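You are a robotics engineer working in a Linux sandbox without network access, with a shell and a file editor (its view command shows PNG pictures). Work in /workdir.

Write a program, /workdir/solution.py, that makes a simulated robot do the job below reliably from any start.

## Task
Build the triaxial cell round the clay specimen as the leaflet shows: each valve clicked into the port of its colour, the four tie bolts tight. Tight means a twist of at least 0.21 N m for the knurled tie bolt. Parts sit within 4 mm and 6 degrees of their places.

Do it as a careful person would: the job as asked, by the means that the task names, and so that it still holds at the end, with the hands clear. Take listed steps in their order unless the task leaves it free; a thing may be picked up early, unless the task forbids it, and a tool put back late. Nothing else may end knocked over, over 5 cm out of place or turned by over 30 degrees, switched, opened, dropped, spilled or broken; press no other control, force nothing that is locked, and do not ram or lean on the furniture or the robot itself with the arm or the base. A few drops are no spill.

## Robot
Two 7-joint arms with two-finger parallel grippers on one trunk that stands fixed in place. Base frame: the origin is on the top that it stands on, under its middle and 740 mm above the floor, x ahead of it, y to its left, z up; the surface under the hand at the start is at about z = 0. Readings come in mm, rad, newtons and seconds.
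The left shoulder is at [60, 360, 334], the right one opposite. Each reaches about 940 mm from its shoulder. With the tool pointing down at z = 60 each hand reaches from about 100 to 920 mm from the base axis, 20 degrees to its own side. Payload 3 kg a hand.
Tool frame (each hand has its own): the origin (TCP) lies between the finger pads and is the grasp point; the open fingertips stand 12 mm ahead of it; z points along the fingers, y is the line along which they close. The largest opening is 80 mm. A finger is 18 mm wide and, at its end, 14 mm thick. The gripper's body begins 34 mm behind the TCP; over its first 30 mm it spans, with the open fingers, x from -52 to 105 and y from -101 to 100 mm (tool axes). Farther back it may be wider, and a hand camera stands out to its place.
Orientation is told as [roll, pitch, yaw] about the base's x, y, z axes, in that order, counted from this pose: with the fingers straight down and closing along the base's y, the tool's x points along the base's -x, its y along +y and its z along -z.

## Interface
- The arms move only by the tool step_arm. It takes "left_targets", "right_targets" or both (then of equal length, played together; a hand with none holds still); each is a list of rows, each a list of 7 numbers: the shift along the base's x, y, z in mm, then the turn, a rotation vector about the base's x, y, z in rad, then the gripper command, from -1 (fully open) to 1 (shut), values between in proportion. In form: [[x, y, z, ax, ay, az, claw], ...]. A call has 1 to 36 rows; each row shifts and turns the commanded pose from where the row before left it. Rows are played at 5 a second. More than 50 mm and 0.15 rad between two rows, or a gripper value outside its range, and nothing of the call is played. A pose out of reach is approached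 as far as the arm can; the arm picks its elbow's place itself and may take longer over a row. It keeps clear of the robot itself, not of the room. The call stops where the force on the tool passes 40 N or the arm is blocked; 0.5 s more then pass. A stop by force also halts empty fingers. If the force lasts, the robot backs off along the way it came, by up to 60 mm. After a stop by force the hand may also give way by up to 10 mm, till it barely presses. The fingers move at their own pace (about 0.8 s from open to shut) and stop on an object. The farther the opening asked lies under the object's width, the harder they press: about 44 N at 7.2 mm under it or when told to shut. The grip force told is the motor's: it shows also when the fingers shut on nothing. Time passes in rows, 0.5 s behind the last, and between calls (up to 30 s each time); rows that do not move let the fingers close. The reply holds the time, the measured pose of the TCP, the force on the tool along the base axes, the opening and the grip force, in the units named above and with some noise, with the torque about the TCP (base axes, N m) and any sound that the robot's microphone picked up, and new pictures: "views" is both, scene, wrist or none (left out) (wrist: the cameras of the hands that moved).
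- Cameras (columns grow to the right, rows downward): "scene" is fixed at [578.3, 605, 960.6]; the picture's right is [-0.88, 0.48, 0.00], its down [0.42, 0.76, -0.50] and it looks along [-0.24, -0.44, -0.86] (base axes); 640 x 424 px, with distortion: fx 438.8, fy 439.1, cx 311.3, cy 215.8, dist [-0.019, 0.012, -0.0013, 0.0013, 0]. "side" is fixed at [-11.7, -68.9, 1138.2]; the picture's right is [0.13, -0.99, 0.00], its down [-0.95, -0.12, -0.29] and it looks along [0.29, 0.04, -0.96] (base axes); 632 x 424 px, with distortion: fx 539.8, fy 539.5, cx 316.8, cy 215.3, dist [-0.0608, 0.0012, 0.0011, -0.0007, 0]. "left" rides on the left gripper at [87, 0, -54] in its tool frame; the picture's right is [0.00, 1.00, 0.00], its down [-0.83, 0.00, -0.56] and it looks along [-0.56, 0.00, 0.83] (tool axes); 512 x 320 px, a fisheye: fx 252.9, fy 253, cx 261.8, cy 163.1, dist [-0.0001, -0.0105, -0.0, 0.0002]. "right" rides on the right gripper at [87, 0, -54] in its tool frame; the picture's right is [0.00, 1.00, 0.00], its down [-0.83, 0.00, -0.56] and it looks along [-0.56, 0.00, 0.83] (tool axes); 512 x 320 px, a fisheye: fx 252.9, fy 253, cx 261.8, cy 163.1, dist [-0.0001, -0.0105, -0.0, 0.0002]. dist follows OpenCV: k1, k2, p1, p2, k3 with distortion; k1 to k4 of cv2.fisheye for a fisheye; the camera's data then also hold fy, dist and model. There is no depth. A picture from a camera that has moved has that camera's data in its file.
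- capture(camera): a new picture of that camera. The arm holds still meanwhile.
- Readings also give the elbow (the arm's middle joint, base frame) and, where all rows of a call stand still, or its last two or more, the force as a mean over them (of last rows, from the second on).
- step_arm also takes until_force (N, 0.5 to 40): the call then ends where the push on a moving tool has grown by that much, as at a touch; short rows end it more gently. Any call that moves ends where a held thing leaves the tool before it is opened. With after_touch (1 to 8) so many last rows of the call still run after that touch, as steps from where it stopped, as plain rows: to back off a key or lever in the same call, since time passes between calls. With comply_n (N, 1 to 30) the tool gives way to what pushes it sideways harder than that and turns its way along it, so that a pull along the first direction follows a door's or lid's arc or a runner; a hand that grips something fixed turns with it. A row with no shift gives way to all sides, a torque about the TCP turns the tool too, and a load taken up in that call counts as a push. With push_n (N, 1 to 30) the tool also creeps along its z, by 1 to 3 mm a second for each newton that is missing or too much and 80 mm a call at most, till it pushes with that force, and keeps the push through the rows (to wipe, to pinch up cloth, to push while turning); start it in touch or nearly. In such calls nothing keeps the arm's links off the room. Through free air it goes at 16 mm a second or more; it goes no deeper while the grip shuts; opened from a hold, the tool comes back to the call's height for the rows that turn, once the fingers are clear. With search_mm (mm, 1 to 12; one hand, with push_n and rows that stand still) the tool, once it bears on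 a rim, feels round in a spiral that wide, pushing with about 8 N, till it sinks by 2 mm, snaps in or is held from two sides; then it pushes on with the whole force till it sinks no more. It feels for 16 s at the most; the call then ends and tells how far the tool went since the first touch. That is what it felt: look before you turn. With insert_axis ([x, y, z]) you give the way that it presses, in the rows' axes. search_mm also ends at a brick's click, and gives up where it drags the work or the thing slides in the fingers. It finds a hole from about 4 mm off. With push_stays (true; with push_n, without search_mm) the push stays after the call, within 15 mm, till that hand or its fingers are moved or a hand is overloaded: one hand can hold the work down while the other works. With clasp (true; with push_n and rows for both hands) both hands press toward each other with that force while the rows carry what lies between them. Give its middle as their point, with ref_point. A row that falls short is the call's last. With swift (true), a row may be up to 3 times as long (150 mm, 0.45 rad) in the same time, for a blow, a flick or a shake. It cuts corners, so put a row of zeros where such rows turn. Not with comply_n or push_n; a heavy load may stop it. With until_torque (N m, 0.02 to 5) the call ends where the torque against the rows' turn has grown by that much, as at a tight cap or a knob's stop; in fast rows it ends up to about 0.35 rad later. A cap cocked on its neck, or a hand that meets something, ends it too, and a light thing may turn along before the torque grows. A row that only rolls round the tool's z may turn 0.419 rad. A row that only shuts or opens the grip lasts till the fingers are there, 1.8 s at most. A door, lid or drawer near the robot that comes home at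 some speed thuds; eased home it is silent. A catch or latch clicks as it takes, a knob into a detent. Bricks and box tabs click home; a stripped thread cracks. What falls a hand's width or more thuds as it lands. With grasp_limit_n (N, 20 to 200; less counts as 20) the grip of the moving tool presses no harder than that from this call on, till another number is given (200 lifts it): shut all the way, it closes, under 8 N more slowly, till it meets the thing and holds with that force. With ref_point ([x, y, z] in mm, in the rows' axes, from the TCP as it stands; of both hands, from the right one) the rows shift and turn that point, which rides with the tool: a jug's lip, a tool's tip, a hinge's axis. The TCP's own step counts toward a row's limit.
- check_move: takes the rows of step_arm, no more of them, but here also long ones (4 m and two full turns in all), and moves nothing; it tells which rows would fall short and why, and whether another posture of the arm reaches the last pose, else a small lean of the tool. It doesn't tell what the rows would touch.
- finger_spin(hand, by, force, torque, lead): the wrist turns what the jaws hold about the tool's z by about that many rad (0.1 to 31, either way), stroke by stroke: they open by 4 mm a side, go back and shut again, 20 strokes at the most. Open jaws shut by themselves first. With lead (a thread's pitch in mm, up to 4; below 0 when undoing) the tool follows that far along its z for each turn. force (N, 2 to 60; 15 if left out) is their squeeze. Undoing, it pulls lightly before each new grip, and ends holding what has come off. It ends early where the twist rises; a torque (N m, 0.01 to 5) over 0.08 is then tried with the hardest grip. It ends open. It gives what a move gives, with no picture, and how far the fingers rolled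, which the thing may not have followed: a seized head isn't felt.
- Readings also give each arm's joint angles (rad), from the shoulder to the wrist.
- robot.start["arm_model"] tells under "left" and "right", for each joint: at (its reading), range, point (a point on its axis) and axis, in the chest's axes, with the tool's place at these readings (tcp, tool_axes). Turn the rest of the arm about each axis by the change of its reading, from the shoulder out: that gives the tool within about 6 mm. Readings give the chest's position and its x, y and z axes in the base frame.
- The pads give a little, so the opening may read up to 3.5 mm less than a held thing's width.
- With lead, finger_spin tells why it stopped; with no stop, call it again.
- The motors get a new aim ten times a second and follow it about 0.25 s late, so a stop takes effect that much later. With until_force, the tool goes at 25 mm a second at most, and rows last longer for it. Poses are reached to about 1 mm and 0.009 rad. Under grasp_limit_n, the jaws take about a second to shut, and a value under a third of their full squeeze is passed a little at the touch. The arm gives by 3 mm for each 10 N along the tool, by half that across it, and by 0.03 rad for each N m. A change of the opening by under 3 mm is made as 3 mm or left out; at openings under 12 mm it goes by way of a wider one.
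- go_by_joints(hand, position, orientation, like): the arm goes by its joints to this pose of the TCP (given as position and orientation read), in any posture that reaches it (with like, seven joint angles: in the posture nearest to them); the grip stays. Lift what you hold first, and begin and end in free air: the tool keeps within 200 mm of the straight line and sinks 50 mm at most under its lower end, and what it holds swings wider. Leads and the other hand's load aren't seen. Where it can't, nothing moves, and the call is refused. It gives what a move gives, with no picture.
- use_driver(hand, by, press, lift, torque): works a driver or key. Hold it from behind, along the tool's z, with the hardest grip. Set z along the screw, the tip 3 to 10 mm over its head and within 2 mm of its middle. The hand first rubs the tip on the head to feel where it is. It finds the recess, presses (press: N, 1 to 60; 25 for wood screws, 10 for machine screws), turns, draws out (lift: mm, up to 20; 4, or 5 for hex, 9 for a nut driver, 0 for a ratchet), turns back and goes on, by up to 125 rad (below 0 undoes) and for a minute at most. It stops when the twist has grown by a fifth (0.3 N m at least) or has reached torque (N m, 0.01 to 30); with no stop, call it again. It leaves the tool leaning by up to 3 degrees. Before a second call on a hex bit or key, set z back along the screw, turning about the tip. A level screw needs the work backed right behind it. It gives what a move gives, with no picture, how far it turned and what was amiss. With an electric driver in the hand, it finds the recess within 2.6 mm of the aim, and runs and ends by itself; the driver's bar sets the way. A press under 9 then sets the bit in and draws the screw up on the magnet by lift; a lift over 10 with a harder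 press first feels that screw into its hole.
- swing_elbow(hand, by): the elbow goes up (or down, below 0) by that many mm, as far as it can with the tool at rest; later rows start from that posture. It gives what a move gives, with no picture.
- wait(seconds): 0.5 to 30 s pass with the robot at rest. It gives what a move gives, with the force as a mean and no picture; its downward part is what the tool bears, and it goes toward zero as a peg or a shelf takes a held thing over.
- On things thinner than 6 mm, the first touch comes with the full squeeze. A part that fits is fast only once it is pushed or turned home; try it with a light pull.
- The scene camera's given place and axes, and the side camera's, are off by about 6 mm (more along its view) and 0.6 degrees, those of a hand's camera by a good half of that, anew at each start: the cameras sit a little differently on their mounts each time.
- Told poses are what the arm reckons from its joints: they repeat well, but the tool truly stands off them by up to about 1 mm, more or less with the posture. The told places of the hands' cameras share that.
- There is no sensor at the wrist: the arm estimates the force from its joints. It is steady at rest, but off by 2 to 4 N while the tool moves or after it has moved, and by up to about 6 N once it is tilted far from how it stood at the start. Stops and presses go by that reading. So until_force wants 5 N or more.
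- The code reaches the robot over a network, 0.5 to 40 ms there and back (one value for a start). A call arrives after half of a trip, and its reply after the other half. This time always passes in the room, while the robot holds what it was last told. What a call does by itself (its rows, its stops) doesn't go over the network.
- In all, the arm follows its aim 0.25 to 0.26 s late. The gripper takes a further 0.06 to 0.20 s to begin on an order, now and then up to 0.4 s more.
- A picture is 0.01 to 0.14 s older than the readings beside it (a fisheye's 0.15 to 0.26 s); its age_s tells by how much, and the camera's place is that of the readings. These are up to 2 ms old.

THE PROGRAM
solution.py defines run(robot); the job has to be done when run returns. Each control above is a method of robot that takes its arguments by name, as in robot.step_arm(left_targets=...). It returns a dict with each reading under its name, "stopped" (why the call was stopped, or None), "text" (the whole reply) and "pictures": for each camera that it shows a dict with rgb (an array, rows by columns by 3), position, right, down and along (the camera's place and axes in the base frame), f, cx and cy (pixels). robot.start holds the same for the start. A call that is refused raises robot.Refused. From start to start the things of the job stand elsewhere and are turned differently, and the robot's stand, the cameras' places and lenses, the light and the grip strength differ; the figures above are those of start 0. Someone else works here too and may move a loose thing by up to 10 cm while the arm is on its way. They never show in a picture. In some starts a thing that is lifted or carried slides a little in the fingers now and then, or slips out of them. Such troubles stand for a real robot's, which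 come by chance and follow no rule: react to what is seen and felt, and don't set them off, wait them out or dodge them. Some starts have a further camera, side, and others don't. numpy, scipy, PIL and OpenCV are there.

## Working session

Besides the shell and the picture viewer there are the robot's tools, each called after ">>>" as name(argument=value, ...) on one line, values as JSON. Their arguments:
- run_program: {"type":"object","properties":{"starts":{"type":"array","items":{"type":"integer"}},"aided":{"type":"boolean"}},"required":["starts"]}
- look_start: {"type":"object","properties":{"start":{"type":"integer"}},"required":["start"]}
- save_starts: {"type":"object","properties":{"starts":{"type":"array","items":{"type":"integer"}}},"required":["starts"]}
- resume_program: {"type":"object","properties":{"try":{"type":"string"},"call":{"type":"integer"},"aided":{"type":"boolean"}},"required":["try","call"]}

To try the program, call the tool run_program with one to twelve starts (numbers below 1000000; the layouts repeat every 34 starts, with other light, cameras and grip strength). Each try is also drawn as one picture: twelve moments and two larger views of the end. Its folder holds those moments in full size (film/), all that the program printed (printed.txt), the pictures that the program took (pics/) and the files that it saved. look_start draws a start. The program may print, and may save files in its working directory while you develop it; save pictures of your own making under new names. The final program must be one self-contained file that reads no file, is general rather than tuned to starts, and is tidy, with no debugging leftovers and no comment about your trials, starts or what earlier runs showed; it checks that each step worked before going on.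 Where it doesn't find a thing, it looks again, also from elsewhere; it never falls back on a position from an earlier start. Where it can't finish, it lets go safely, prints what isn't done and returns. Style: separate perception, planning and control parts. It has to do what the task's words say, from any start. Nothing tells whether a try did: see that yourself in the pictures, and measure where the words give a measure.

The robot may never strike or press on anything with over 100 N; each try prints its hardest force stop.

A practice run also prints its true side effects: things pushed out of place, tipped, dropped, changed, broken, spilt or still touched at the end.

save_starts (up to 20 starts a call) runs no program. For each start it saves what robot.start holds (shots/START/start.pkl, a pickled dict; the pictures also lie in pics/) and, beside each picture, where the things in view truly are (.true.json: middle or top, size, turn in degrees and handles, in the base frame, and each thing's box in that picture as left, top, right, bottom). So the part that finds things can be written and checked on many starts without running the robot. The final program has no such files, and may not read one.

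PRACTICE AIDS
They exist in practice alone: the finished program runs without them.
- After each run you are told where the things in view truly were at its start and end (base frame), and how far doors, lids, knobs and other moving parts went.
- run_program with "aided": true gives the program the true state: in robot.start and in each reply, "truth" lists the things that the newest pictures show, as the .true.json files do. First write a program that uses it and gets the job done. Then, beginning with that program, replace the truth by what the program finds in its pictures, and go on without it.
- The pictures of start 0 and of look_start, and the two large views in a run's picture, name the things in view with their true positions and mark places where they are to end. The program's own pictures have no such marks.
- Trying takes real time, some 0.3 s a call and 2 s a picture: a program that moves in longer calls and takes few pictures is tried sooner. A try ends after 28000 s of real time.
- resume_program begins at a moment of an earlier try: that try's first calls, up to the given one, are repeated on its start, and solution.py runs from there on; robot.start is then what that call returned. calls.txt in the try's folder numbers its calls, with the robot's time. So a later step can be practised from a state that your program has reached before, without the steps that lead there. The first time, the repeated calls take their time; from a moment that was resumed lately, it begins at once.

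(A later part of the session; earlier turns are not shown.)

```bash
cd /workdir; cat src/f_plan.py
```

```text
def load_spheres(name, held):
    """Spheres round a part that the tool holds at the pose held."""
    kind = kind_of(name)
    if kind == "plate":
        parts = [beads([x, -46, 10], [x, 46, 10], 14, 1.3) for x in (-46, -15, 15, 46)]
    elif kind == "ring":
        parts = [np.c_[circle(43, 2.5, 16), np.full(16, 4.5)]]
    elif kind == "chamber":
        parts = [beads([0, 0, 46], [0, 0, 94], 48), np.c_[circle(38, 9, 16), np.full(16, 10)]]
    else:
        parts = []
        for radius, bottom, top in TURNED[kind]:
            if top - bottom >= 2 * radius:
                parts.append(beads([0, 0, bottom + radius], [0, 0, top - radius], radius * 1.2, 1.5))
            else:
                half = (top - bottom) / 2
                parts.append(np.c_[circle(radius - half, bottom + half, 8), np.full(8, half + 1)])
    spheres = np.vstack(parts)
    return np.c_[held(spheres[:, :3]), spheres[:, 3]]


def robot_solids(chain):
    """The foot and column that an arm stands on."""
    foot = Pose([*chain.shoulder[:2], 0])
    shapes = [Solid.cylinder(72, 0, 80), Solid.cylinder(60, 0, 300), Solid.block((-160, 15), (-95, 95), (0, 18)),
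              Solid.block((-145, 15), (-72, 72), (0, 85)), Solid.block((-115, 10), (-60, 60), (0, 120))]
    return [s.at(foot) for s in shapes]


def keep_out(chain):
    """Spheres round an arm's foot, which the robot does not let a hand enter."""
    return np.array([vec(chain.shoulder[:2], z, 103) for z in (73, 102, 131)])


MAST = [Solid.cylinder(46, 0, 85), Solid.block((-118, 74), (-30, 30), (80, 110)),
        Solid.cylinder(21, 0, 1000).at(Pose([-4, 0, 100], turn(-EY * 0.212)))]


class Room:
    """Tells how near one arm comes to everything else.  Gaps are capped at FAR."""

    FAR = 60.0
    LINK_MARGIN = 18.0

    def __init__(self, chain, other, other_spheres, solids, shunned):
        self.chain, self.shunned = chain, shunned
        self.own = robot_solids(chain)
        self.solids = solids + MAST + robot_solids(other)
        self.other = np.vstack([other_spheres, beads(other.shoulder * [1, 1, 0.2], other.shoulder, 56, 1.2)])
        self.other[self.other[:, 3] > 40, 3] += self.LINK_MARGIN
        self.feet = [keep_out(chain), keep_out(other)]

    def gaps(self, centres, radii, solids):
        """Each sphere's distance from the solids."""
        gaps = np.full(centres.shape[:-1], self.FAR)
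        radii = np.broadcast_to(radii, gaps.shape)
        low, high = (np.moveaxis(centres, -1, 0) + sign * (radii + self.FAR) for sign in (-1, 1))
        lowest, highest = low.reshape(3, -1).min(1, initial=np.inf), high.reshape(3, -1).max(1, initial=-np.inf)
        for solid in solids:
            extent = np.abs(solid.pose.R) @ (solid.half + solid.rounding * vec(1, 1, 0))
            first, last = solid.pose.p - extent, solid.pose.p + extent
            if (lowest < last).all() and (highest > first).all():
                near = (low[2] < last[2]) & (low[0] < last[0]) & (high[0] > first[0]) & (low[1] < last[1]) & (high[1] > first[1])
                gaps[near] = np.minimum(gaps[near], solid.distance(centres[near]) - radii[near])
        return gaps

    def from_spheres(self, centres, radii, groups):
        """Each sphere's distance from groups of other spheres."""
        gaps = np.full(centres.shape[:-1], self.FAR)
        radii = np.broadcast_to(radii, gaps.shape)
        for group in groups:
            where, size = group[:, :3], group[:, 3]
            low, high = (where - size[:, None]).min(0) - self.FAR, (where + size[:, None]).max(0) + self.FAR
            near = ((centres + radii[..., None] > low) & (centres - radii[..., None] < high)).all(-1)
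            if near.any():
                gaps[near] = np.minimum(gaps[near], (cdist(centres[near], where) - size).min(1) - radii[near])
        return gaps

    def tool_gaps(self, p, R, carried):
        """Gaps (..., n) of the carried spheres at tool poses, whatever the posture."""
        centres = carried[:, :3] @ np.swapaxes(R, -1, -2) + p[..., None, :]
        return np.minimum(self.gaps(centres, carried[:, 3], self.solids + self.own),
                          2 * self.from_spheres(centres, carried[:, 3], self.feet))

    def arm_gaps(self, q, carried):
        """Gaps (..., n) of the links' spheres, then of the carried ones."""
        chain = self.chain
        centres = chain.spheres(q, carried)
        radii = vec(chain.links[:, 3], carried[:, 3])
        link = vec(chain.link_of, np.full(len(carried), 6))
        gaps = np.minimum(self.gaps(centres, radii, self.solids), self.from_spheres(centres, radii, [self.other]))
        gaps = np.minimum(gaps, 2 * self.from_spheres(centres, radii, self.feet))
        gaps[..., link == 0] = np.maximum(gaps[..., link == 0], self.FAR)
        outer, far = link >= 3, (link >= 4) & (radii > 12)
        gaps[..., outer] = np.minimum(gaps[..., outer], self.gaps(centres[..., outer, :], radii[outer], self.own))
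        for k in np.flatnonzero(link <= 2):
            apart = norm(centres[..., far, :] - centres[..., k, None, :]) - radii[far] - radii[k]
            gaps[..., far] = np.minimum(gaps[..., far], apart + 10)
        lifted = np.flatnonzero(radii > 8)
        gaps[..., lifted] = np.minimum(gaps[..., lifted], centres[..., lifted, 2] - radii[lifted])
        return gaps, centres[..., 2] - radii


def ease(gaps, radii):
    """One figure for a set of gaps, in which fingers need less room than links.

    15 is comfortable and 3 is the least that will do.
    """
    return (gaps * np.interp(radii, [5, 12, 25, 45], [3.5, 1.5, 1.3, 0.6])).min(-1)


def crowding(clearance):
    return np.where(clearance < 3, np.inf, np.maximum(18 - clearance, 0) ** 2 / 25)


def between(way, count):
    """Positions and rotations at count steps along each leg of a way of poses."""
    p, R = [way[0].p], [way[0].R]
    share = np.arange(1, count + 1)[:, None] / count
    for a, b in zip(way, way[1:]):
        twist = a.twist_to(b)
        p.extend(a.p + share * twist[:3])
        R.extend(turn(share * twist[3:]) @ a.R)
    return np.array(p), np.array(R)


# A way is a list of tool poses joined by straight moves.  It is entered at its last pose.
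Option = namedtuple("Option", "cost way note")
Plan = namedtuple("Plan", "cost hand option entry inner")


def follow(room, q, p, R, carried):
    """Costs of running through the poses (n, steps) from postures q, and the last postures."""
    chain = room.chain
    radii = vec(chain.links[:, 3], carried[:, 3])
    cost, worst = np.zeros(len(q)), np.full(len(q), np.inf)
    q = q.copy()
    for k in range(p.shape[1]):
        live = np.flatnonzero(np.isfinite(cost))
        moved = chain.track(q[live], p[live, k], R[live, k])
        slack = chain.slack(moved)
        sound = (slack > 0.04) & (np.abs(moved - q[live]).max(-1) < 0.6) & (moved[:, 3] > 0.62)
        sound &= norm(chain.forward(moved)[0] - p[live, k]) < 1.5
        q[live] = moved
        worst[live] = np.minimum(worst[live], ease(room.arm_gaps(moved, carried)[0], radii))
        strain = 25 * np.maximum(0.3 - slack, 0) ** 2 + 6 * np.maximum(1.0 - moved[:, 3], 0) ** 2
        cost[live] = np.where(sound & (worst[live] >= 3), np.maximum(cost[live], strain), np.inf)
    return cost + crowding(worst), q


def same_pose(pose, p, R):
    return (norm(p - pose.p) < 12) & (np.abs(R - pose.R).max((-1, -2)) < 0.12)


def best_ways(room, hand, options, carried, now, steps=4, enough=3):
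    """The cheapest options with postures for them, best first."""
    chain = room.chain
    if not options:
        return []
    p, R = map(np.array, zip(*(between(o.way, steps) for o in options)))
    own_cost = np.array([o.cost for o in options])
    bound = own_cost + crowding(ease(room.tool_gaps(p, R, carried), carried[:, 3]).min(-1))
    order = [k for k in np.argsort(bound, kind="stable") if np.isfinite(bound[k])]
    plans = []
    for first in range(0, len(order), 12):
        batch = np.array(order[first:first + 12])
        if len(plans) >= enough and plans[0].cost < bound[batch[0]] + 1.5:
            break
        which, inner = chain.postures(p[batch, 0], R[batch, 0])
        keep = chain.slack(inner) > 0.04
        which, inner = batch[which[keep]], inner[keep]
        if not len(inner):
            continue
        cost, entry = follow(room, inner, p[which], R[which], carried)
        middle = (chain.low + chain.high) / 2
        cost += own_cost[which] + 0.25 * np.abs(entry - now).max(-1) + 0.1 * norm(entry - now)
        cost += 0.15 * ((inner - middle)[:, [0, 2, 4]] ** 2).sum(-1)
        for posture in room.shunned:
            cost += 8 * (np.minimum(norm(entry - posture), norm(inner - posture)) < 0.7)
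            cost += 4 * same_pose(chain.pose(posture), p[which], R[which]).any(-1)
        for k in np.unique(which):
            best = min(np.flatnonzero(which == k), key=cost.__getitem__)
            if np.isfinite(cost[best]):
                plans.append(Plan(cost[best], hand, options[k], entry[best], inner[best]))
        plans.sort(key=lambda plan: plan.cost)
    return plans


class Router:
    """Finds postures that lead from one posture to another by straight joint moves.

    The tool keeps well away from everything where it can, and near upright if asked.
    """

    # Tries, gap to keep, height to keep and lean allowed, from generous to tight.
    STAGES = ((40, 35, 160, 0.35), (80, 25, 120, 0.7), (500, 15, 60, 1.5))

    def __init__(self, room, start, goal, carried, upright, rng):
        self.room, self.chain, self.carried, self.upright, self.rng = room, room.chain, carried, upright, rng
        self.ends = np.array([start, goal])
        self.end_gaps, self.end_heights = (np.min(v, -1) for v in room.arm_gaps(self.ends, carried))
        self.end_lean = self.lean(self.ends).max()

    def lean(self, q):
        return angle_between(self.chain.forward(q)[1][..., 2], -EZ)

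    def advance(self, a, b, stage):
        """The farthest posture that is come to on the way from a to b."""
        _, margin, floor, lean = stage
        q = np.linspace(a, b, int(np.abs(b - a).max() / 0.04) + 3)
        gaps, heights = self.room.arm_gaps(q, self.carried)
        away = np.abs(q[:, None] - self.ends).max(-1)
        fits = gaps.min(-1) >= np.minimum(margin, (self.end_gaps - 2 + 50 * away).min(-1))
        fits &= heights.min(-1) >= np.minimum(floor, (self.end_heights - 8 + 120 * away).min(-1))
        fits &= self.lean(q) < self.end_lean + lean + (0 if self.upright else 0.6)
        return b if fits.all() else q[max(fits.argmin() - 3, 0)]

    def sample(self, near):
        """A random posture, mostly with the tool higher and more upright than in posture near."""
        rng, chain = self.rng, self.chain
        q = near + rng.normal(0, rng.uniform(0.1, 0.7), 7)
        if rng.uniform() < 0.7:
            raised = chain.forward(near)[0] + vec(rng.normal(0, 70, 2), rng.uniform(0, 250))
            for share in (0.25, 0.5, 1.0):
                p, R = chain.forward(q)
                q = chain.track(q, p + share * (raised - p), turn(share * np.cross(R[:, 2], -EZ)) @ R, 1)
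        return np.clip(q, chain.low + 0.08, chain.high - 0.08)

    def connect(self, stage):
        """Grows a tree of paths from either end until the two meet."""
        trees = [[[end]] for end in self.ends]

        def nearest(tree, q):
            return min(tree, key=lambda path: norm(path[-1] - q))

        grown = trees[0][0]
        for k in range(stage[0]):
            met = nearest(trees[1 - k % 2], grown[-1])
            if self.advance(grown[-1], met[-1], stage) is met[-1]:
                return grown + met[::-1] if k % 2 == 0 else met + grown[::-1]
            tree = trees[1 - k % 2]
            pool = tree if self.rng.uniform() < 0.7 else trees[k % 2]
            target = self.sample(pool[self.rng.integers(len(pool))][-1])
            grown = nearest(tree, target)
            step = self.advance(grown[-1], target, stage)
            if norm(step - grown[-1]) > 0.1:
                grown = grown + [step]
                tree.append(grown)
        return None

    def shortened(self, path, stage):
        """The path without needless corners, and with the others cut as far as they can be."""
        k = 1
        while k < len(path) - 1:
            before, corner, after = path[k - 1:k + 2]
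            middle = (before + after) / 2
            for share in (1.0, 0.7, 0.4, 0.0):
                cut = corner + share * (middle - corner)
                if self.advance(before, cut, stage) is cut and self.advance(cut, after, stage) is after:
                    break
            path[k:k + 1] = [] if share == 1.0 else [cut]
            k += share != 1.0
        return path

    def route(self):
        """The postures after the start, or None."""
        for stage in self.STAGES:
            path = self.connect(stage)
            if path:
                return self.shortened(self.shortened(path, stage), stage)[1:]
        return None


def legs(chain, start, goal):
    """A straight joint move, cut into pieces in which the tool goes nearly straight."""
    p = chain.forward(np.linspace(start, goal, 9))[0]
    bulge = norm(p - np.linspace(p[0], p[-1], 9)).max()
    if bulge < 90 and p[:, 2].min() > min(p[0, 2], p[-1, 2]) - 25 and np.abs(goal - start)[:6].max() < 1.6:
        return [goal]
    middle = (start + goal) / 2
    return legs(chain, start, middle) + legs(chain, middle, goal)
```

```bash
cd /workdir; ls; wc -l src/*.py; cat build.sh; ls tmp | head -80; ls runs 2>/dev/null | tail -20
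```

```text
__pycache__
build.sh
dev
pics
runs
shots
solution.py
src
start0
tmp
    18 src/a_head.py
   145 src/b_geom.py
    57 src/c_parts.py
   171 src/d1_view.py
   167 src/d2_looks.py
   200 src/d3_find.py
    78 src/d4_stock.py
   169 src/e_kin.py
   283 src/f_plan.py
   356 src/g_moves.py
   213 src/h_ctrl.py
   419 src/j_job.py
   429 src/k_steps.py
  2705 total
#!/bin/bash
# usage: build.sh [extra files...]  (no arguments: the final file)
cd /workdir; cat src/*.py "$@" > solution.py; python3 -m py_compile solution.py && wc -l solution.py
S13.pkl
a.png
big.pkl
boltmean.pkl
drop.py
e.py
e1.py
e2.py
f_plan_prm.py
glides.py
joined.py
layouts.pkl
leaf.png
m_scene_0.jpg
m_scene_1.jpg
m_scene_2.jpg
m_scene_3.jpg
m_side_0.jpg
m_side_1.jpg
m_side_2.jpg
m_side_3.jpg
mem.log
pis.pkl
probe.py
r.py
s1.jpg
sheet.jpg
slides.py
src_031
src_036
src_037
src_038
src_ctx5
stub.pkl
survey.py
x.py
y.py
036_start26
036_start27
036_start29
036_start30
037_start21
037_start22
037_start23
037_start27
038_start0
038_start12
038_start24
038_start25
038_start4
038_start7
039_start7
040_start24
041_start24
042_start24
043_start24
044_start24
```

```bash
cd /workdir; cat src/k_steps.py
```

```text
# Where each stacked part's underside comes to rest, and the height that it must clear to get there.
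SEATS = {"ring": (22.0, 44), "stone 1": (44.0, 44), "specimen": (50.4, 50.4), "stone 2": (126.4, 126.4),
         "cap": (132.8, 132.8), "chamber": (27.0, 154), "plate": (161.0, 167)}
PLATE_TOP = SEATS["plate"][0] + PLATE_FACE
BUSH_TOP = 207.0
VALVE_SEAT = 12.0
THREAD_START, NEARLY_HOME, THREAD_END = 19.3, 12.7, 11.5
LEAD = 1.25 / (2 * np.pi)
FIRST_TURN, LAST_PULL, AT_ONCE = 1.2, 0.7, 0.6
PISTON_SEAT = 148.5
ANVIL_SOCKET = 11.5
PATIENCE = 6000.0


class Builder(Workshop):
    """The steps of the leaflet."""

    def __init__(self, robot):
        super().__init__(robot)
        self.snug = set()
        self.attempt = 0

    # ---- setting a part on the cell ----

    def refit(self, view, name):
        """The pose of a part of the cell, brought up to date if there is a view."""
        if view:
            self.locate(view, self.landmark)
            if self.landmark == "plate":
                base = measure([self.of(view, "base")], "base", self.things["base"], vec(1, 1, 0, 0, 0, 0.01), reach=3)
                if base.quality > 0.7 and base.seen > 60:
                    self.things["base"] = base.pose
        return self.things[name]

    def seat_on(self, name, height, point=(0, 0, 0)):
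        """A seat is a function from a view, or None, to a point and the direction up from it."""
        return lambda view: (vec(self.refit(view, name)(point)[:2], height), EZ)

    def setting_plan(self, arm, name, held, seat, depth):
        """A plan for setting a held part on its seat, from well above what lies depth above that; or None."""
        beneath = [part for part in ["base"] + self.fitted if kind_of(part) not in ("valve", "bolt")]
        yaw = self.things["base"].yaw if name == "plate" else None
        options = setting_options(held, seat(None)[0], depth + 35, yaw, FIRST_TURN if name in BOLTS else 0.0)
        return self.best_plan([arm], options, beneath + [name], GRIPS[kind_of(name)].width)

    def fetch(self, name, seat, depth):
        """Gets a part into a hand that has room to set it on its seat; returns that arm."""
        grip = GRIPS[kind_of(name)]
        held = Pose.tool([0, grip.offset, grip.height]).inverse()
        self.able = [arm for arm in self.arms if self.setting_plan(arm, name, held, seat, depth)] or self.arms
        return self.take(name)

    def bring(self, arm, seat, depth):
        """Carries the load to above its seat, and returns the tool pose that sets it there."""
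        for _ in range(3):
            plan = self.setting_plan(arm, arm.load, arm.held, seat, depth)
            if plan is None:
                raise Trouble(f"the {arm.hand} hand has no room to fit the {arm.load}")
            self.enter(plan)
            tool = self.aim(arm, plan.option.way[-2], seat)
            change = plan.option.way[-2].twist_to(tool)
            if norm(change[:3]) < 12 and norm(change[3:]) < 0.2:
                return tool
        raise Trouble(f"the {arm.load} does not come to its place")

    def aim(self, arm, tool, seat):
        """Corrects a tool pose for setting the load on its seat, by a picture of both."""
        view = self.rig.look(arm)
        self.check_load(arm, view)
        point, axis = seat(view)
        return aligned(tool, arm.held, point, axis, self.things["base"].yaw if arm.load == "plate" else None)

    def hover(self, arm, seat, depth):
        """Brings the load to just above what lies depth above its seat; returns the seated tool pose."""
        first = self.bring(arm, seat, depth)
        self.approach(arm, first, first.R @ arm.held.axis, depth + 8)
        tool = self.aim(arm, first, seat)
        if norm(tool.p - first.p) > 12:
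            raise Trouble(f"the {arm.load} or its place has moved")
        return tool

    def dab(self, arm, tool, sink):
        """Dabs round an opening with the load's end until that sinks in; returns how far off it went in.

        At the tool pose the end is thought to be level with the opening's rim.  Once in, it sinks freely by sink.
        """
        end, axes = tool(arm.held.p), axes_at(tool, arm.held)
        spread = vec(0.7 + norm(arm.held.p) / 250, 0.7) * (1 + self.attempt / 3)
        rim, touches, up = -0.5, [], axes[2]
        for _ in range(25):
            trial = tool.shifted(likeliest_spot([t[:2] for t in touches if t[2] > rim - sink / 2], spread) @ axes[:2])
            arm.settle(trial.shifted((rim + (3 if touches else 4.5)) * up), 0.5)
            self.lower(arm, trial.shifted((rim - sink - 1) * up))
            touch = axes @ (arm.pose(arm.held.p) - end)
            if touch[2] < rim - sink / 2:
                return touch[:2] @ axes[:2]
            rim = max(rim, touch[2])
            touches.append(touch)
            arm.glide(arm.pose.shifted((rim + 3 - touch[2]) * up), 20)
        raise Trouble(f"the {arm.load} does not find its way in")

    def thread(self, arm, seat, depth, sink):
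        """Feeds the load's end into an opening that lies depth above its seat; returns the seated tool pose."""
        tool = self.hover(arm, seat, depth)
        return tool.shifted(self.dab(arm, tool.shifted(depth * tool.R @ arm.held.axis), sink))

    def gauge(self, arm, tool, doubt):
        """Learns by a touch how far a rod hangs out of the fingers; returns by how much more than was thought.

        At the tool pose its end is thought, to within doubt, to rest on a face.
        """
        arm.glide(tool.shifted(doubt * EZ), 30)
        more = self.lower(arm, tool, 7, beyond=doubt) + 0.5
        if more < 2 - doubt:
            raise Trouble(f"the {arm.load} meets nothing beside its hole")
        arm.held = arm.held.shifted(-more * arm.held.axis)
        arm.glide(arm.pose.shifted(4 * EZ), 20)
        return more

    def start_rod(self, arm, seat, depth, sink):
        """Starts a long rod into its hole in the plate and stands it straight; returns the seated tool pose.

        Where its end goes in tells how it hangs in the fingers.
        """
        tool = self.hover(arm, seat, depth + 6)
        point, up, closing = tool(arm.held.p), tool.R @ arm.held.axis, tool.R[:, 1]
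        inward = heading(bearing(self.things["plate"].p - point))
        tool = tool.shifted(self.gauge(arm, tool.shifted(depth * up + 11 * inward), 14) * up)
        offset = 0.8 * self.dab(arm, tool.shifted(depth * up), sink)
        aside = closing * dot(offset, closing)
        arm.held = tool.inverse() * swung(tool * arm.held, tool.p, point, aside - offset)
        tool = aligned(tool, arm.held, point + aside, up)
        arm.settle(tool.shifted(dot(arm.pose.p - tool.p, up) * up))
        return tool

    def press(self, arm, tool, most, is_home):
        """Pushes the load down by short steps until it is home or the push has grown by most; tells which."""
        unloaded = arm.force[2]
        for _ in range(14):
            if is_home() or arm.force[2] - unloaded > most or arm.shift(vec(0.6 * (tool.p - arm.pose.p)[:2], -1.8, 0, 0, 0), 10):
                break
        return is_home()

    def release(self, arm, height):
        """Lets go of a part that is fitted at that height."""
        name, pose = arm.load, self.let_go(arm)
        self.things[name] = Pose.flat(vec(pose.p[:2], height), pose.yaw)
        self.fitted.append(name)
        self.leave(arm)

    def inspect(self, name, arm, allowed):
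        """Makes sure that a part sits on the cell's axis; if not, it counts as not fitted.

        The first look is taken by the arm that has just set it there, if there is one.
        """
        view = arm and self.rig.look(arm)
        for yaw in (0.0, 2.1, None):
            if view:
                if name != "plate":
                    self.refit(view, name)
                fit = measure_around([self.of(view, name)], name, self.things[name])
                if fit.quality > look_of(name).least - 0.05:
                    break
            if yaw is None:
                self.fitted.remove(name)
                self.lost[name] = self.things[name]
                raise Trouble(f"the {name} is not on the cell")
            view = self.view_from(self.things[name].p, 260, yaw)
        self.things[name] = fit.pose
        marks = BOLT_HOLES if name == "plate" else np.zeros((1, 3))
        off = cdist(fit.pose(marks)[:, :2], self.things["base"](marks)[:, :2]).min(1).max()
        if off > min(allowed + 0.5 * self.attempt, 3.5):
            self.fitted.remove(name)
            raise Trouble(f"the {name} sits {off:.1f} mm off")

    # ---- the steps ----

    def fit_valve(self, name):
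        if name in self.fitted:
            return
        seat, depth = self.seat_on("base", VALVE_SEAT, PORTS[VALVES.index(name)]), DECK + 0.6 - VALVE_SEAT
        arm = self.fetch(name, seat, depth)
        self.rig.sounds.clear()
        tool = self.thread(arm, seat, depth, 2.9)
        if not self.press(arm, tool, 29, lambda: any("snap" in sound for sound in self.rig.sounds)):
            raise Trouble(f"the {name} does not click")
        self.release(arm, VALVE_SEAT)

    def fit_valves(self):
        """Fits the valves, each time the one that is easiest to grasp."""
        failures = {name: 0 for name in VALVES if name not in self.fitted}
        while failures:
            costs = {name: self.cost_of(name, self.things[name], arms=self.arms) for name in failures if name in self.things}
            name = min(failures, key=lambda name: 100 * failures[name] + min(costs.get(name, 50), 50))
            try:
                self.persist(self.fit_valve, name, attempts=3)
                del failures[name]
            except Trouble:
                failures[name] += 1
                self.empty_hands()
                if failures[name] == 3:
                    raise

    def stack(self, name):
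        arm = None
        if name not in self.fitted:
            height, clears = SEATS[name]
            let_go_at = SPIGOT_TOP + 0.7 if name == "ring" else height
            seat = self.seat_on("chamber" if name == "plate" else "base", let_go_at)
            arm = self.fetch(name, seat, clears - let_go_at)
            tool = self.hover(arm, seat, clears - let_go_at)
            for level in sorted({clears - let_go_at + 3.5, 12 if name == "chamber" else 3.5}, reverse=True):
                if self.lower(arm, tool.shifted(level * EZ), 8 if level > 4 else 6, speed=25 if name == "chamber" else 8) > 3:
                    raise Trouble(f"something is in the way of the {name}")
                arm.settle(tool.shifted(level * EZ), 0.5)
            if self.lower(arm, tool, beyond=0 if name == "ring" else 1.5) > 2.5:
                raise Trouble(f"the {name} does not go down to its seat")
            self.release(arm, height)
        self.inspect(name, arm, 3.0 if name == "ring" else 2.0)

    def bolt_seat(self, name):
        """The line from a bolt's threaded hole in the base through the plate's hole above it."""
        def seat(view):
            above = self.refit(view, "plate")(BOLT_HOLES + PLATE_FACE * EZ)
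            thread = self.things["base"](BOLT_HOLES[BOLTS.index(name)] + THREAD_START * EZ)
            return thread, unit(above[norm(above - thread).argmin()] - thread)
        return seat

    def catch_thread(self, arm, tool, seeming):
        """Lets a bolt that runs through the plate sink into the base's hole, and starts it in the thread.

        It sinks by its own weight, since a gripped bolt that meets the hole's edge can jolt the specimen.
        At the tool pose its end is thought to be level with the deck; seeming is its droop when it has not sunk.
        """
        end, axes, pivot = tool(arm.held.p), axes_at(tool, arm.held), PLATE_TOP - 5 - DECK
        misses, up = [], axes[2]
        for _ in range(12):
            offset = likeliest_spot(misses, vec(1.5, 1.2), 1.6) @ axes[:2]
            above = swung(tool, end + pivot * up, end, offset).shifted(2 * up)
            arm.glide(above.shifted(up), 20)
            arm.settle(above, 0.5, pivot)
            self.check_grip(arm)
            bolt = arm.pose * arm.held
            arm.set_opening(arm.grip.release)
            spot, sunk = axes @ (bolt.p - end), droop(self.rig.look(arm), bolt) - seeming
            arm.glide(arm.pose.shifted(-np.clip(sunk, 0, 8) * up), 20)
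            arm.set_opening(0)
            if spot[2] - sunk > (THREAD_START - DECK) / 2:
                misses.append(spot[:2])
                arm.glide(arm.pose.shifted(2 * up), 20)
            elif arm.starts_thread(FIRST_TURN):
                return
        arm.glide(tool.shifted(10 * up), 20)
        raise Trouble(f"the {arm.load} does not catch its thread")

    def insert_bolt(self, name):
        """Feeds a bolt through the plate and starts it in its thread."""
        if name in self.fitted:
            return
        seat, depth = self.bolt_seat(name), PLATE_TOP - THREAD_START
        arm = self.fetch(name, seat, depth + 6)
        tool = self.start_rod(arm, seat, depth, 8.0)
        up, seeming = tool.R @ arm.held.axis, droop(self.rig.look(arm), arm.pose * arm.held)
        for height in np.linspace(depth - 10, 10, 4)[1:]:
            if self.lower(arm, tool.shifted(height * up), 10, speed=25, along=depth - height) > 3:
                raise Trouble(f"the {name} sticks in the plate")
        self.catch_thread(arm, tool.shifted((DECK - THREAD_START) * up), seeming)
        arm.way_out = WayOut(arm.pose.p + HOVER * EZ, EZ)
        self.release(arm, THREAD_START - FIRST_TURN * LEAD)

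    def head_of(self, name, view=None):
        """Where a bolt in the cell is to be gripped."""
        foot, up = self.bolt_seat(name)(view)
        return vec((foot + up * (PLATE_TOP - THREAD_START))[:2], self.things[name].p[2] + GRIPS["bolt"].height)

    def sink(self, name, by):
        """Notes that a bolt has gone down by that much."""
        bolt = self.things[name]
        self.things[name] = bolt.shifted(-min(by, bolt.p[2] - THREAD_END) * EZ)

    def strokes(self, name, angles):
        """Grips a bolt's head again and again; yields the arm and the angle that it may turn by each time."""
        grip, head = GRIPS["bolt"], self.head_of(name)
        plan = self.best_plan(self.arms, winding_options(head, angles), [name])
        if plan is None:
            raise Trouble(f"no hand has room to turn the {name}")
        arm = self.enter(plan)
        aimed = plan.option.way[-2].shifted(self.head_of(name, self.rig.look(arm)) - head)

        def tool():
            return Pose(vec(aimed.p[:2], self.things[name].p[2] + grip.height), aimed.R)

        self.approach(arm, tool(), guarded=22)
        arm.way_out = WayOut(plan.option.way[-1].p, EZ)
        for _ in range(int(7 * np.pi / plan.option.note.angle) + 9):
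            self.grasp(arm, name, Pose(tool().p - grip.height * EZ), grip)
            arm.load = None
            yield arm, plan.option.note.angle
            arm.set_opening(grip.release)
            arm.roll(-arm.rolled_since(aimed))
            arm.settle(tool())
        raise Trouble(f"the {name} turns and turns without getting tight")

    def take_hand_off(self, arm):
        arm.set_opening(arm.grip.release)
        self.leave(arm)

    def run_down(self, name):
        """Screws a bolt nearly home."""
        for arm, stroke in self.strokes(name, (4.4, 3.2, 2.0, 1.2)):
            to_go = (self.things[name].p[2] - NEARLY_HOME) / LEAD
            stroke = np.clip(to_go, 0.3, stroke)
            arm.shift(vec(0, 0, -0.7, 0, 0, 0), 10)
            if arm.roll(stroke):
                raise Trouble(f"the {name} does not turn")
            self.sink(name, stroke * LEAD)
            if to_go - stroke < 0.3:
                return self.take_hand_off(arm)

    def draw_tight(self, name):
        """Turns a bolt until it resists two new grips at once, so that the fingers slip on it.

        That takes well over the twist asked for.  Returns the angle that it turned without resisting.
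        """
        given, firm = 0.0, 0
        for arm, stroke in self.strokes(name, (2.0, 1.2) if name in self.snug else (3.8, 2.6, 2.0, 1.2)):
            turned, resisted = arm.wind(stroke - LAST_PULL, 0.12)
            if resisted:
                arm.roll(LAST_PULL, 0.12)
            self.sink(name, turned * LEAD)
            given, firm = given + turned, firm + 1 if resisted and turned < AT_ONCE else 0
            if firm == 2:
                self.snug.add(name)
                self.take_hand_off(arm)
                return given

    def tighten(self):
        """Runs the bolts down and draws them tight crosswise, round by round, until none gives any more."""
        for name in BOLTS:
            self.persist(self.run_down, name, attempts=4)
        for _ in range(5):
            if max([self.persist(self.draw_tight, name, attempts=4) for name in BOLTS]) < 2 * AT_ONCE:
                return
        print("The bolts still gave a little in the last round.")

    def fit_piston(self, name):
        """Pushes the piston through the bush, in which it rubs, down into the cap's recess."""
        if name in self.fitted:
            return
        seat, depth = self.seat_on("plate", PISTON_SEAT), BUSH_TOP - PISTON_SEAT
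        arm = self.fetch(name, seat, depth + 6)
        tool = self.start_rod(arm, seat, depth, 5.0)
        for height in (38, 20, 9):
            if arm.shift(vec(arm.way_to(tool.shifted(height * EZ), depth - height - 20), 0, 0, 0), 15):
                raise Trouble("the piston sticks in the bush")
        self.lower(arm, tool, 6, beyond=6, speed=5)
        for _ in range(2):
            if arm.pose.p[2] > tool.p[2] + 1:
                arm.stir(2.0, arm.pose.p[2] - tool.p[2])
        if arm.pose.p[2] > tool.p[2] + 3:
            raise Trouble("the piston does not reach the cap's recess")
        self.release(arm, (arm.pose * arm.held).p[2])

    def fit_anvil(self, name):
        arm = None
        if name not in self.fitted:
            height = self.things["piston"].p[2] + TURNED["piston"][0][2] - ANVIL_SOCKET
            seat = self.seat_on("plate", height)
            arm = self.fetch(name, seat, ANVIL_SOCKET)
            tool = self.thread(arm, seat, ANVIL_SOCKET, 5.5)
            self.press(arm, tool, 12, lambda: arm.pose.p[2] < tool.p[2] + 1.8)
            if arm.pose.p[2] > tool.p[2] + 3:
                raise Trouble("the anvil does not go down on the piston")
            self.release(arm, height)
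        self.inspect(name, arm, 3.0)

    # ---- the whole ----

    def persist(self, step, *arguments, attempts=6):
        """Does a step; after a trouble it puts things right and tries again."""
        for self.attempt in range(attempts):
            try:
                if self.attempt:
                    self.recover()
                return step(*arguments)
            except Trouble as trouble:
                print(f"Trouble: {trouble}.")
                if self.attempt == attempts - 1 or self.rig.reply["clock"] > PATIENCE:
                    raise

    def empty_hands(self):
        """Gets the hands out of the work, and puts down on the table what they hold."""
        self.lost.clear()
        self.recover()
        for arm in self.arms:
            if arm.load:
                self.set_aside(arm)

    def stand_back(self):
        self.empty_hands()
        for arm in self.arms:
            self.park(arm)

    def steps(self):
        """The leaflet's steps in their order, each with its title."""
        def tried(step, *arguments):
            return lambda: self.persist(step, *arguments)

        return [("finding the parts", tried(self.get_bearings)), ("valves", self.fit_valves),
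                *[(name, tried(self.stack, name)) for name in SEATS],
                *[(name, tried(self.insert_bolt, name)) for name in BOLTS], ("tightening", self.tighten),
                ("piston", tried(self.fit_piston, "piston")), ("anvil", tried(self.fit_anvil, "anvil"))]


def run(robot):
    job = Builder(robot)
    steps = job.steps()
    try:
        while steps:
            steps[0][1]()
            steps.pop(0)
        print("The cell is built.")
    except Exception as error:
        print(f"Stopped: {error}. Not done:", ", ".join(title for title, _ in steps))
    try:
        job.persist(job.stand_back, attempts=3)
    except Trouble:
        print("The arms could not be taken back to their places of rest.")
```

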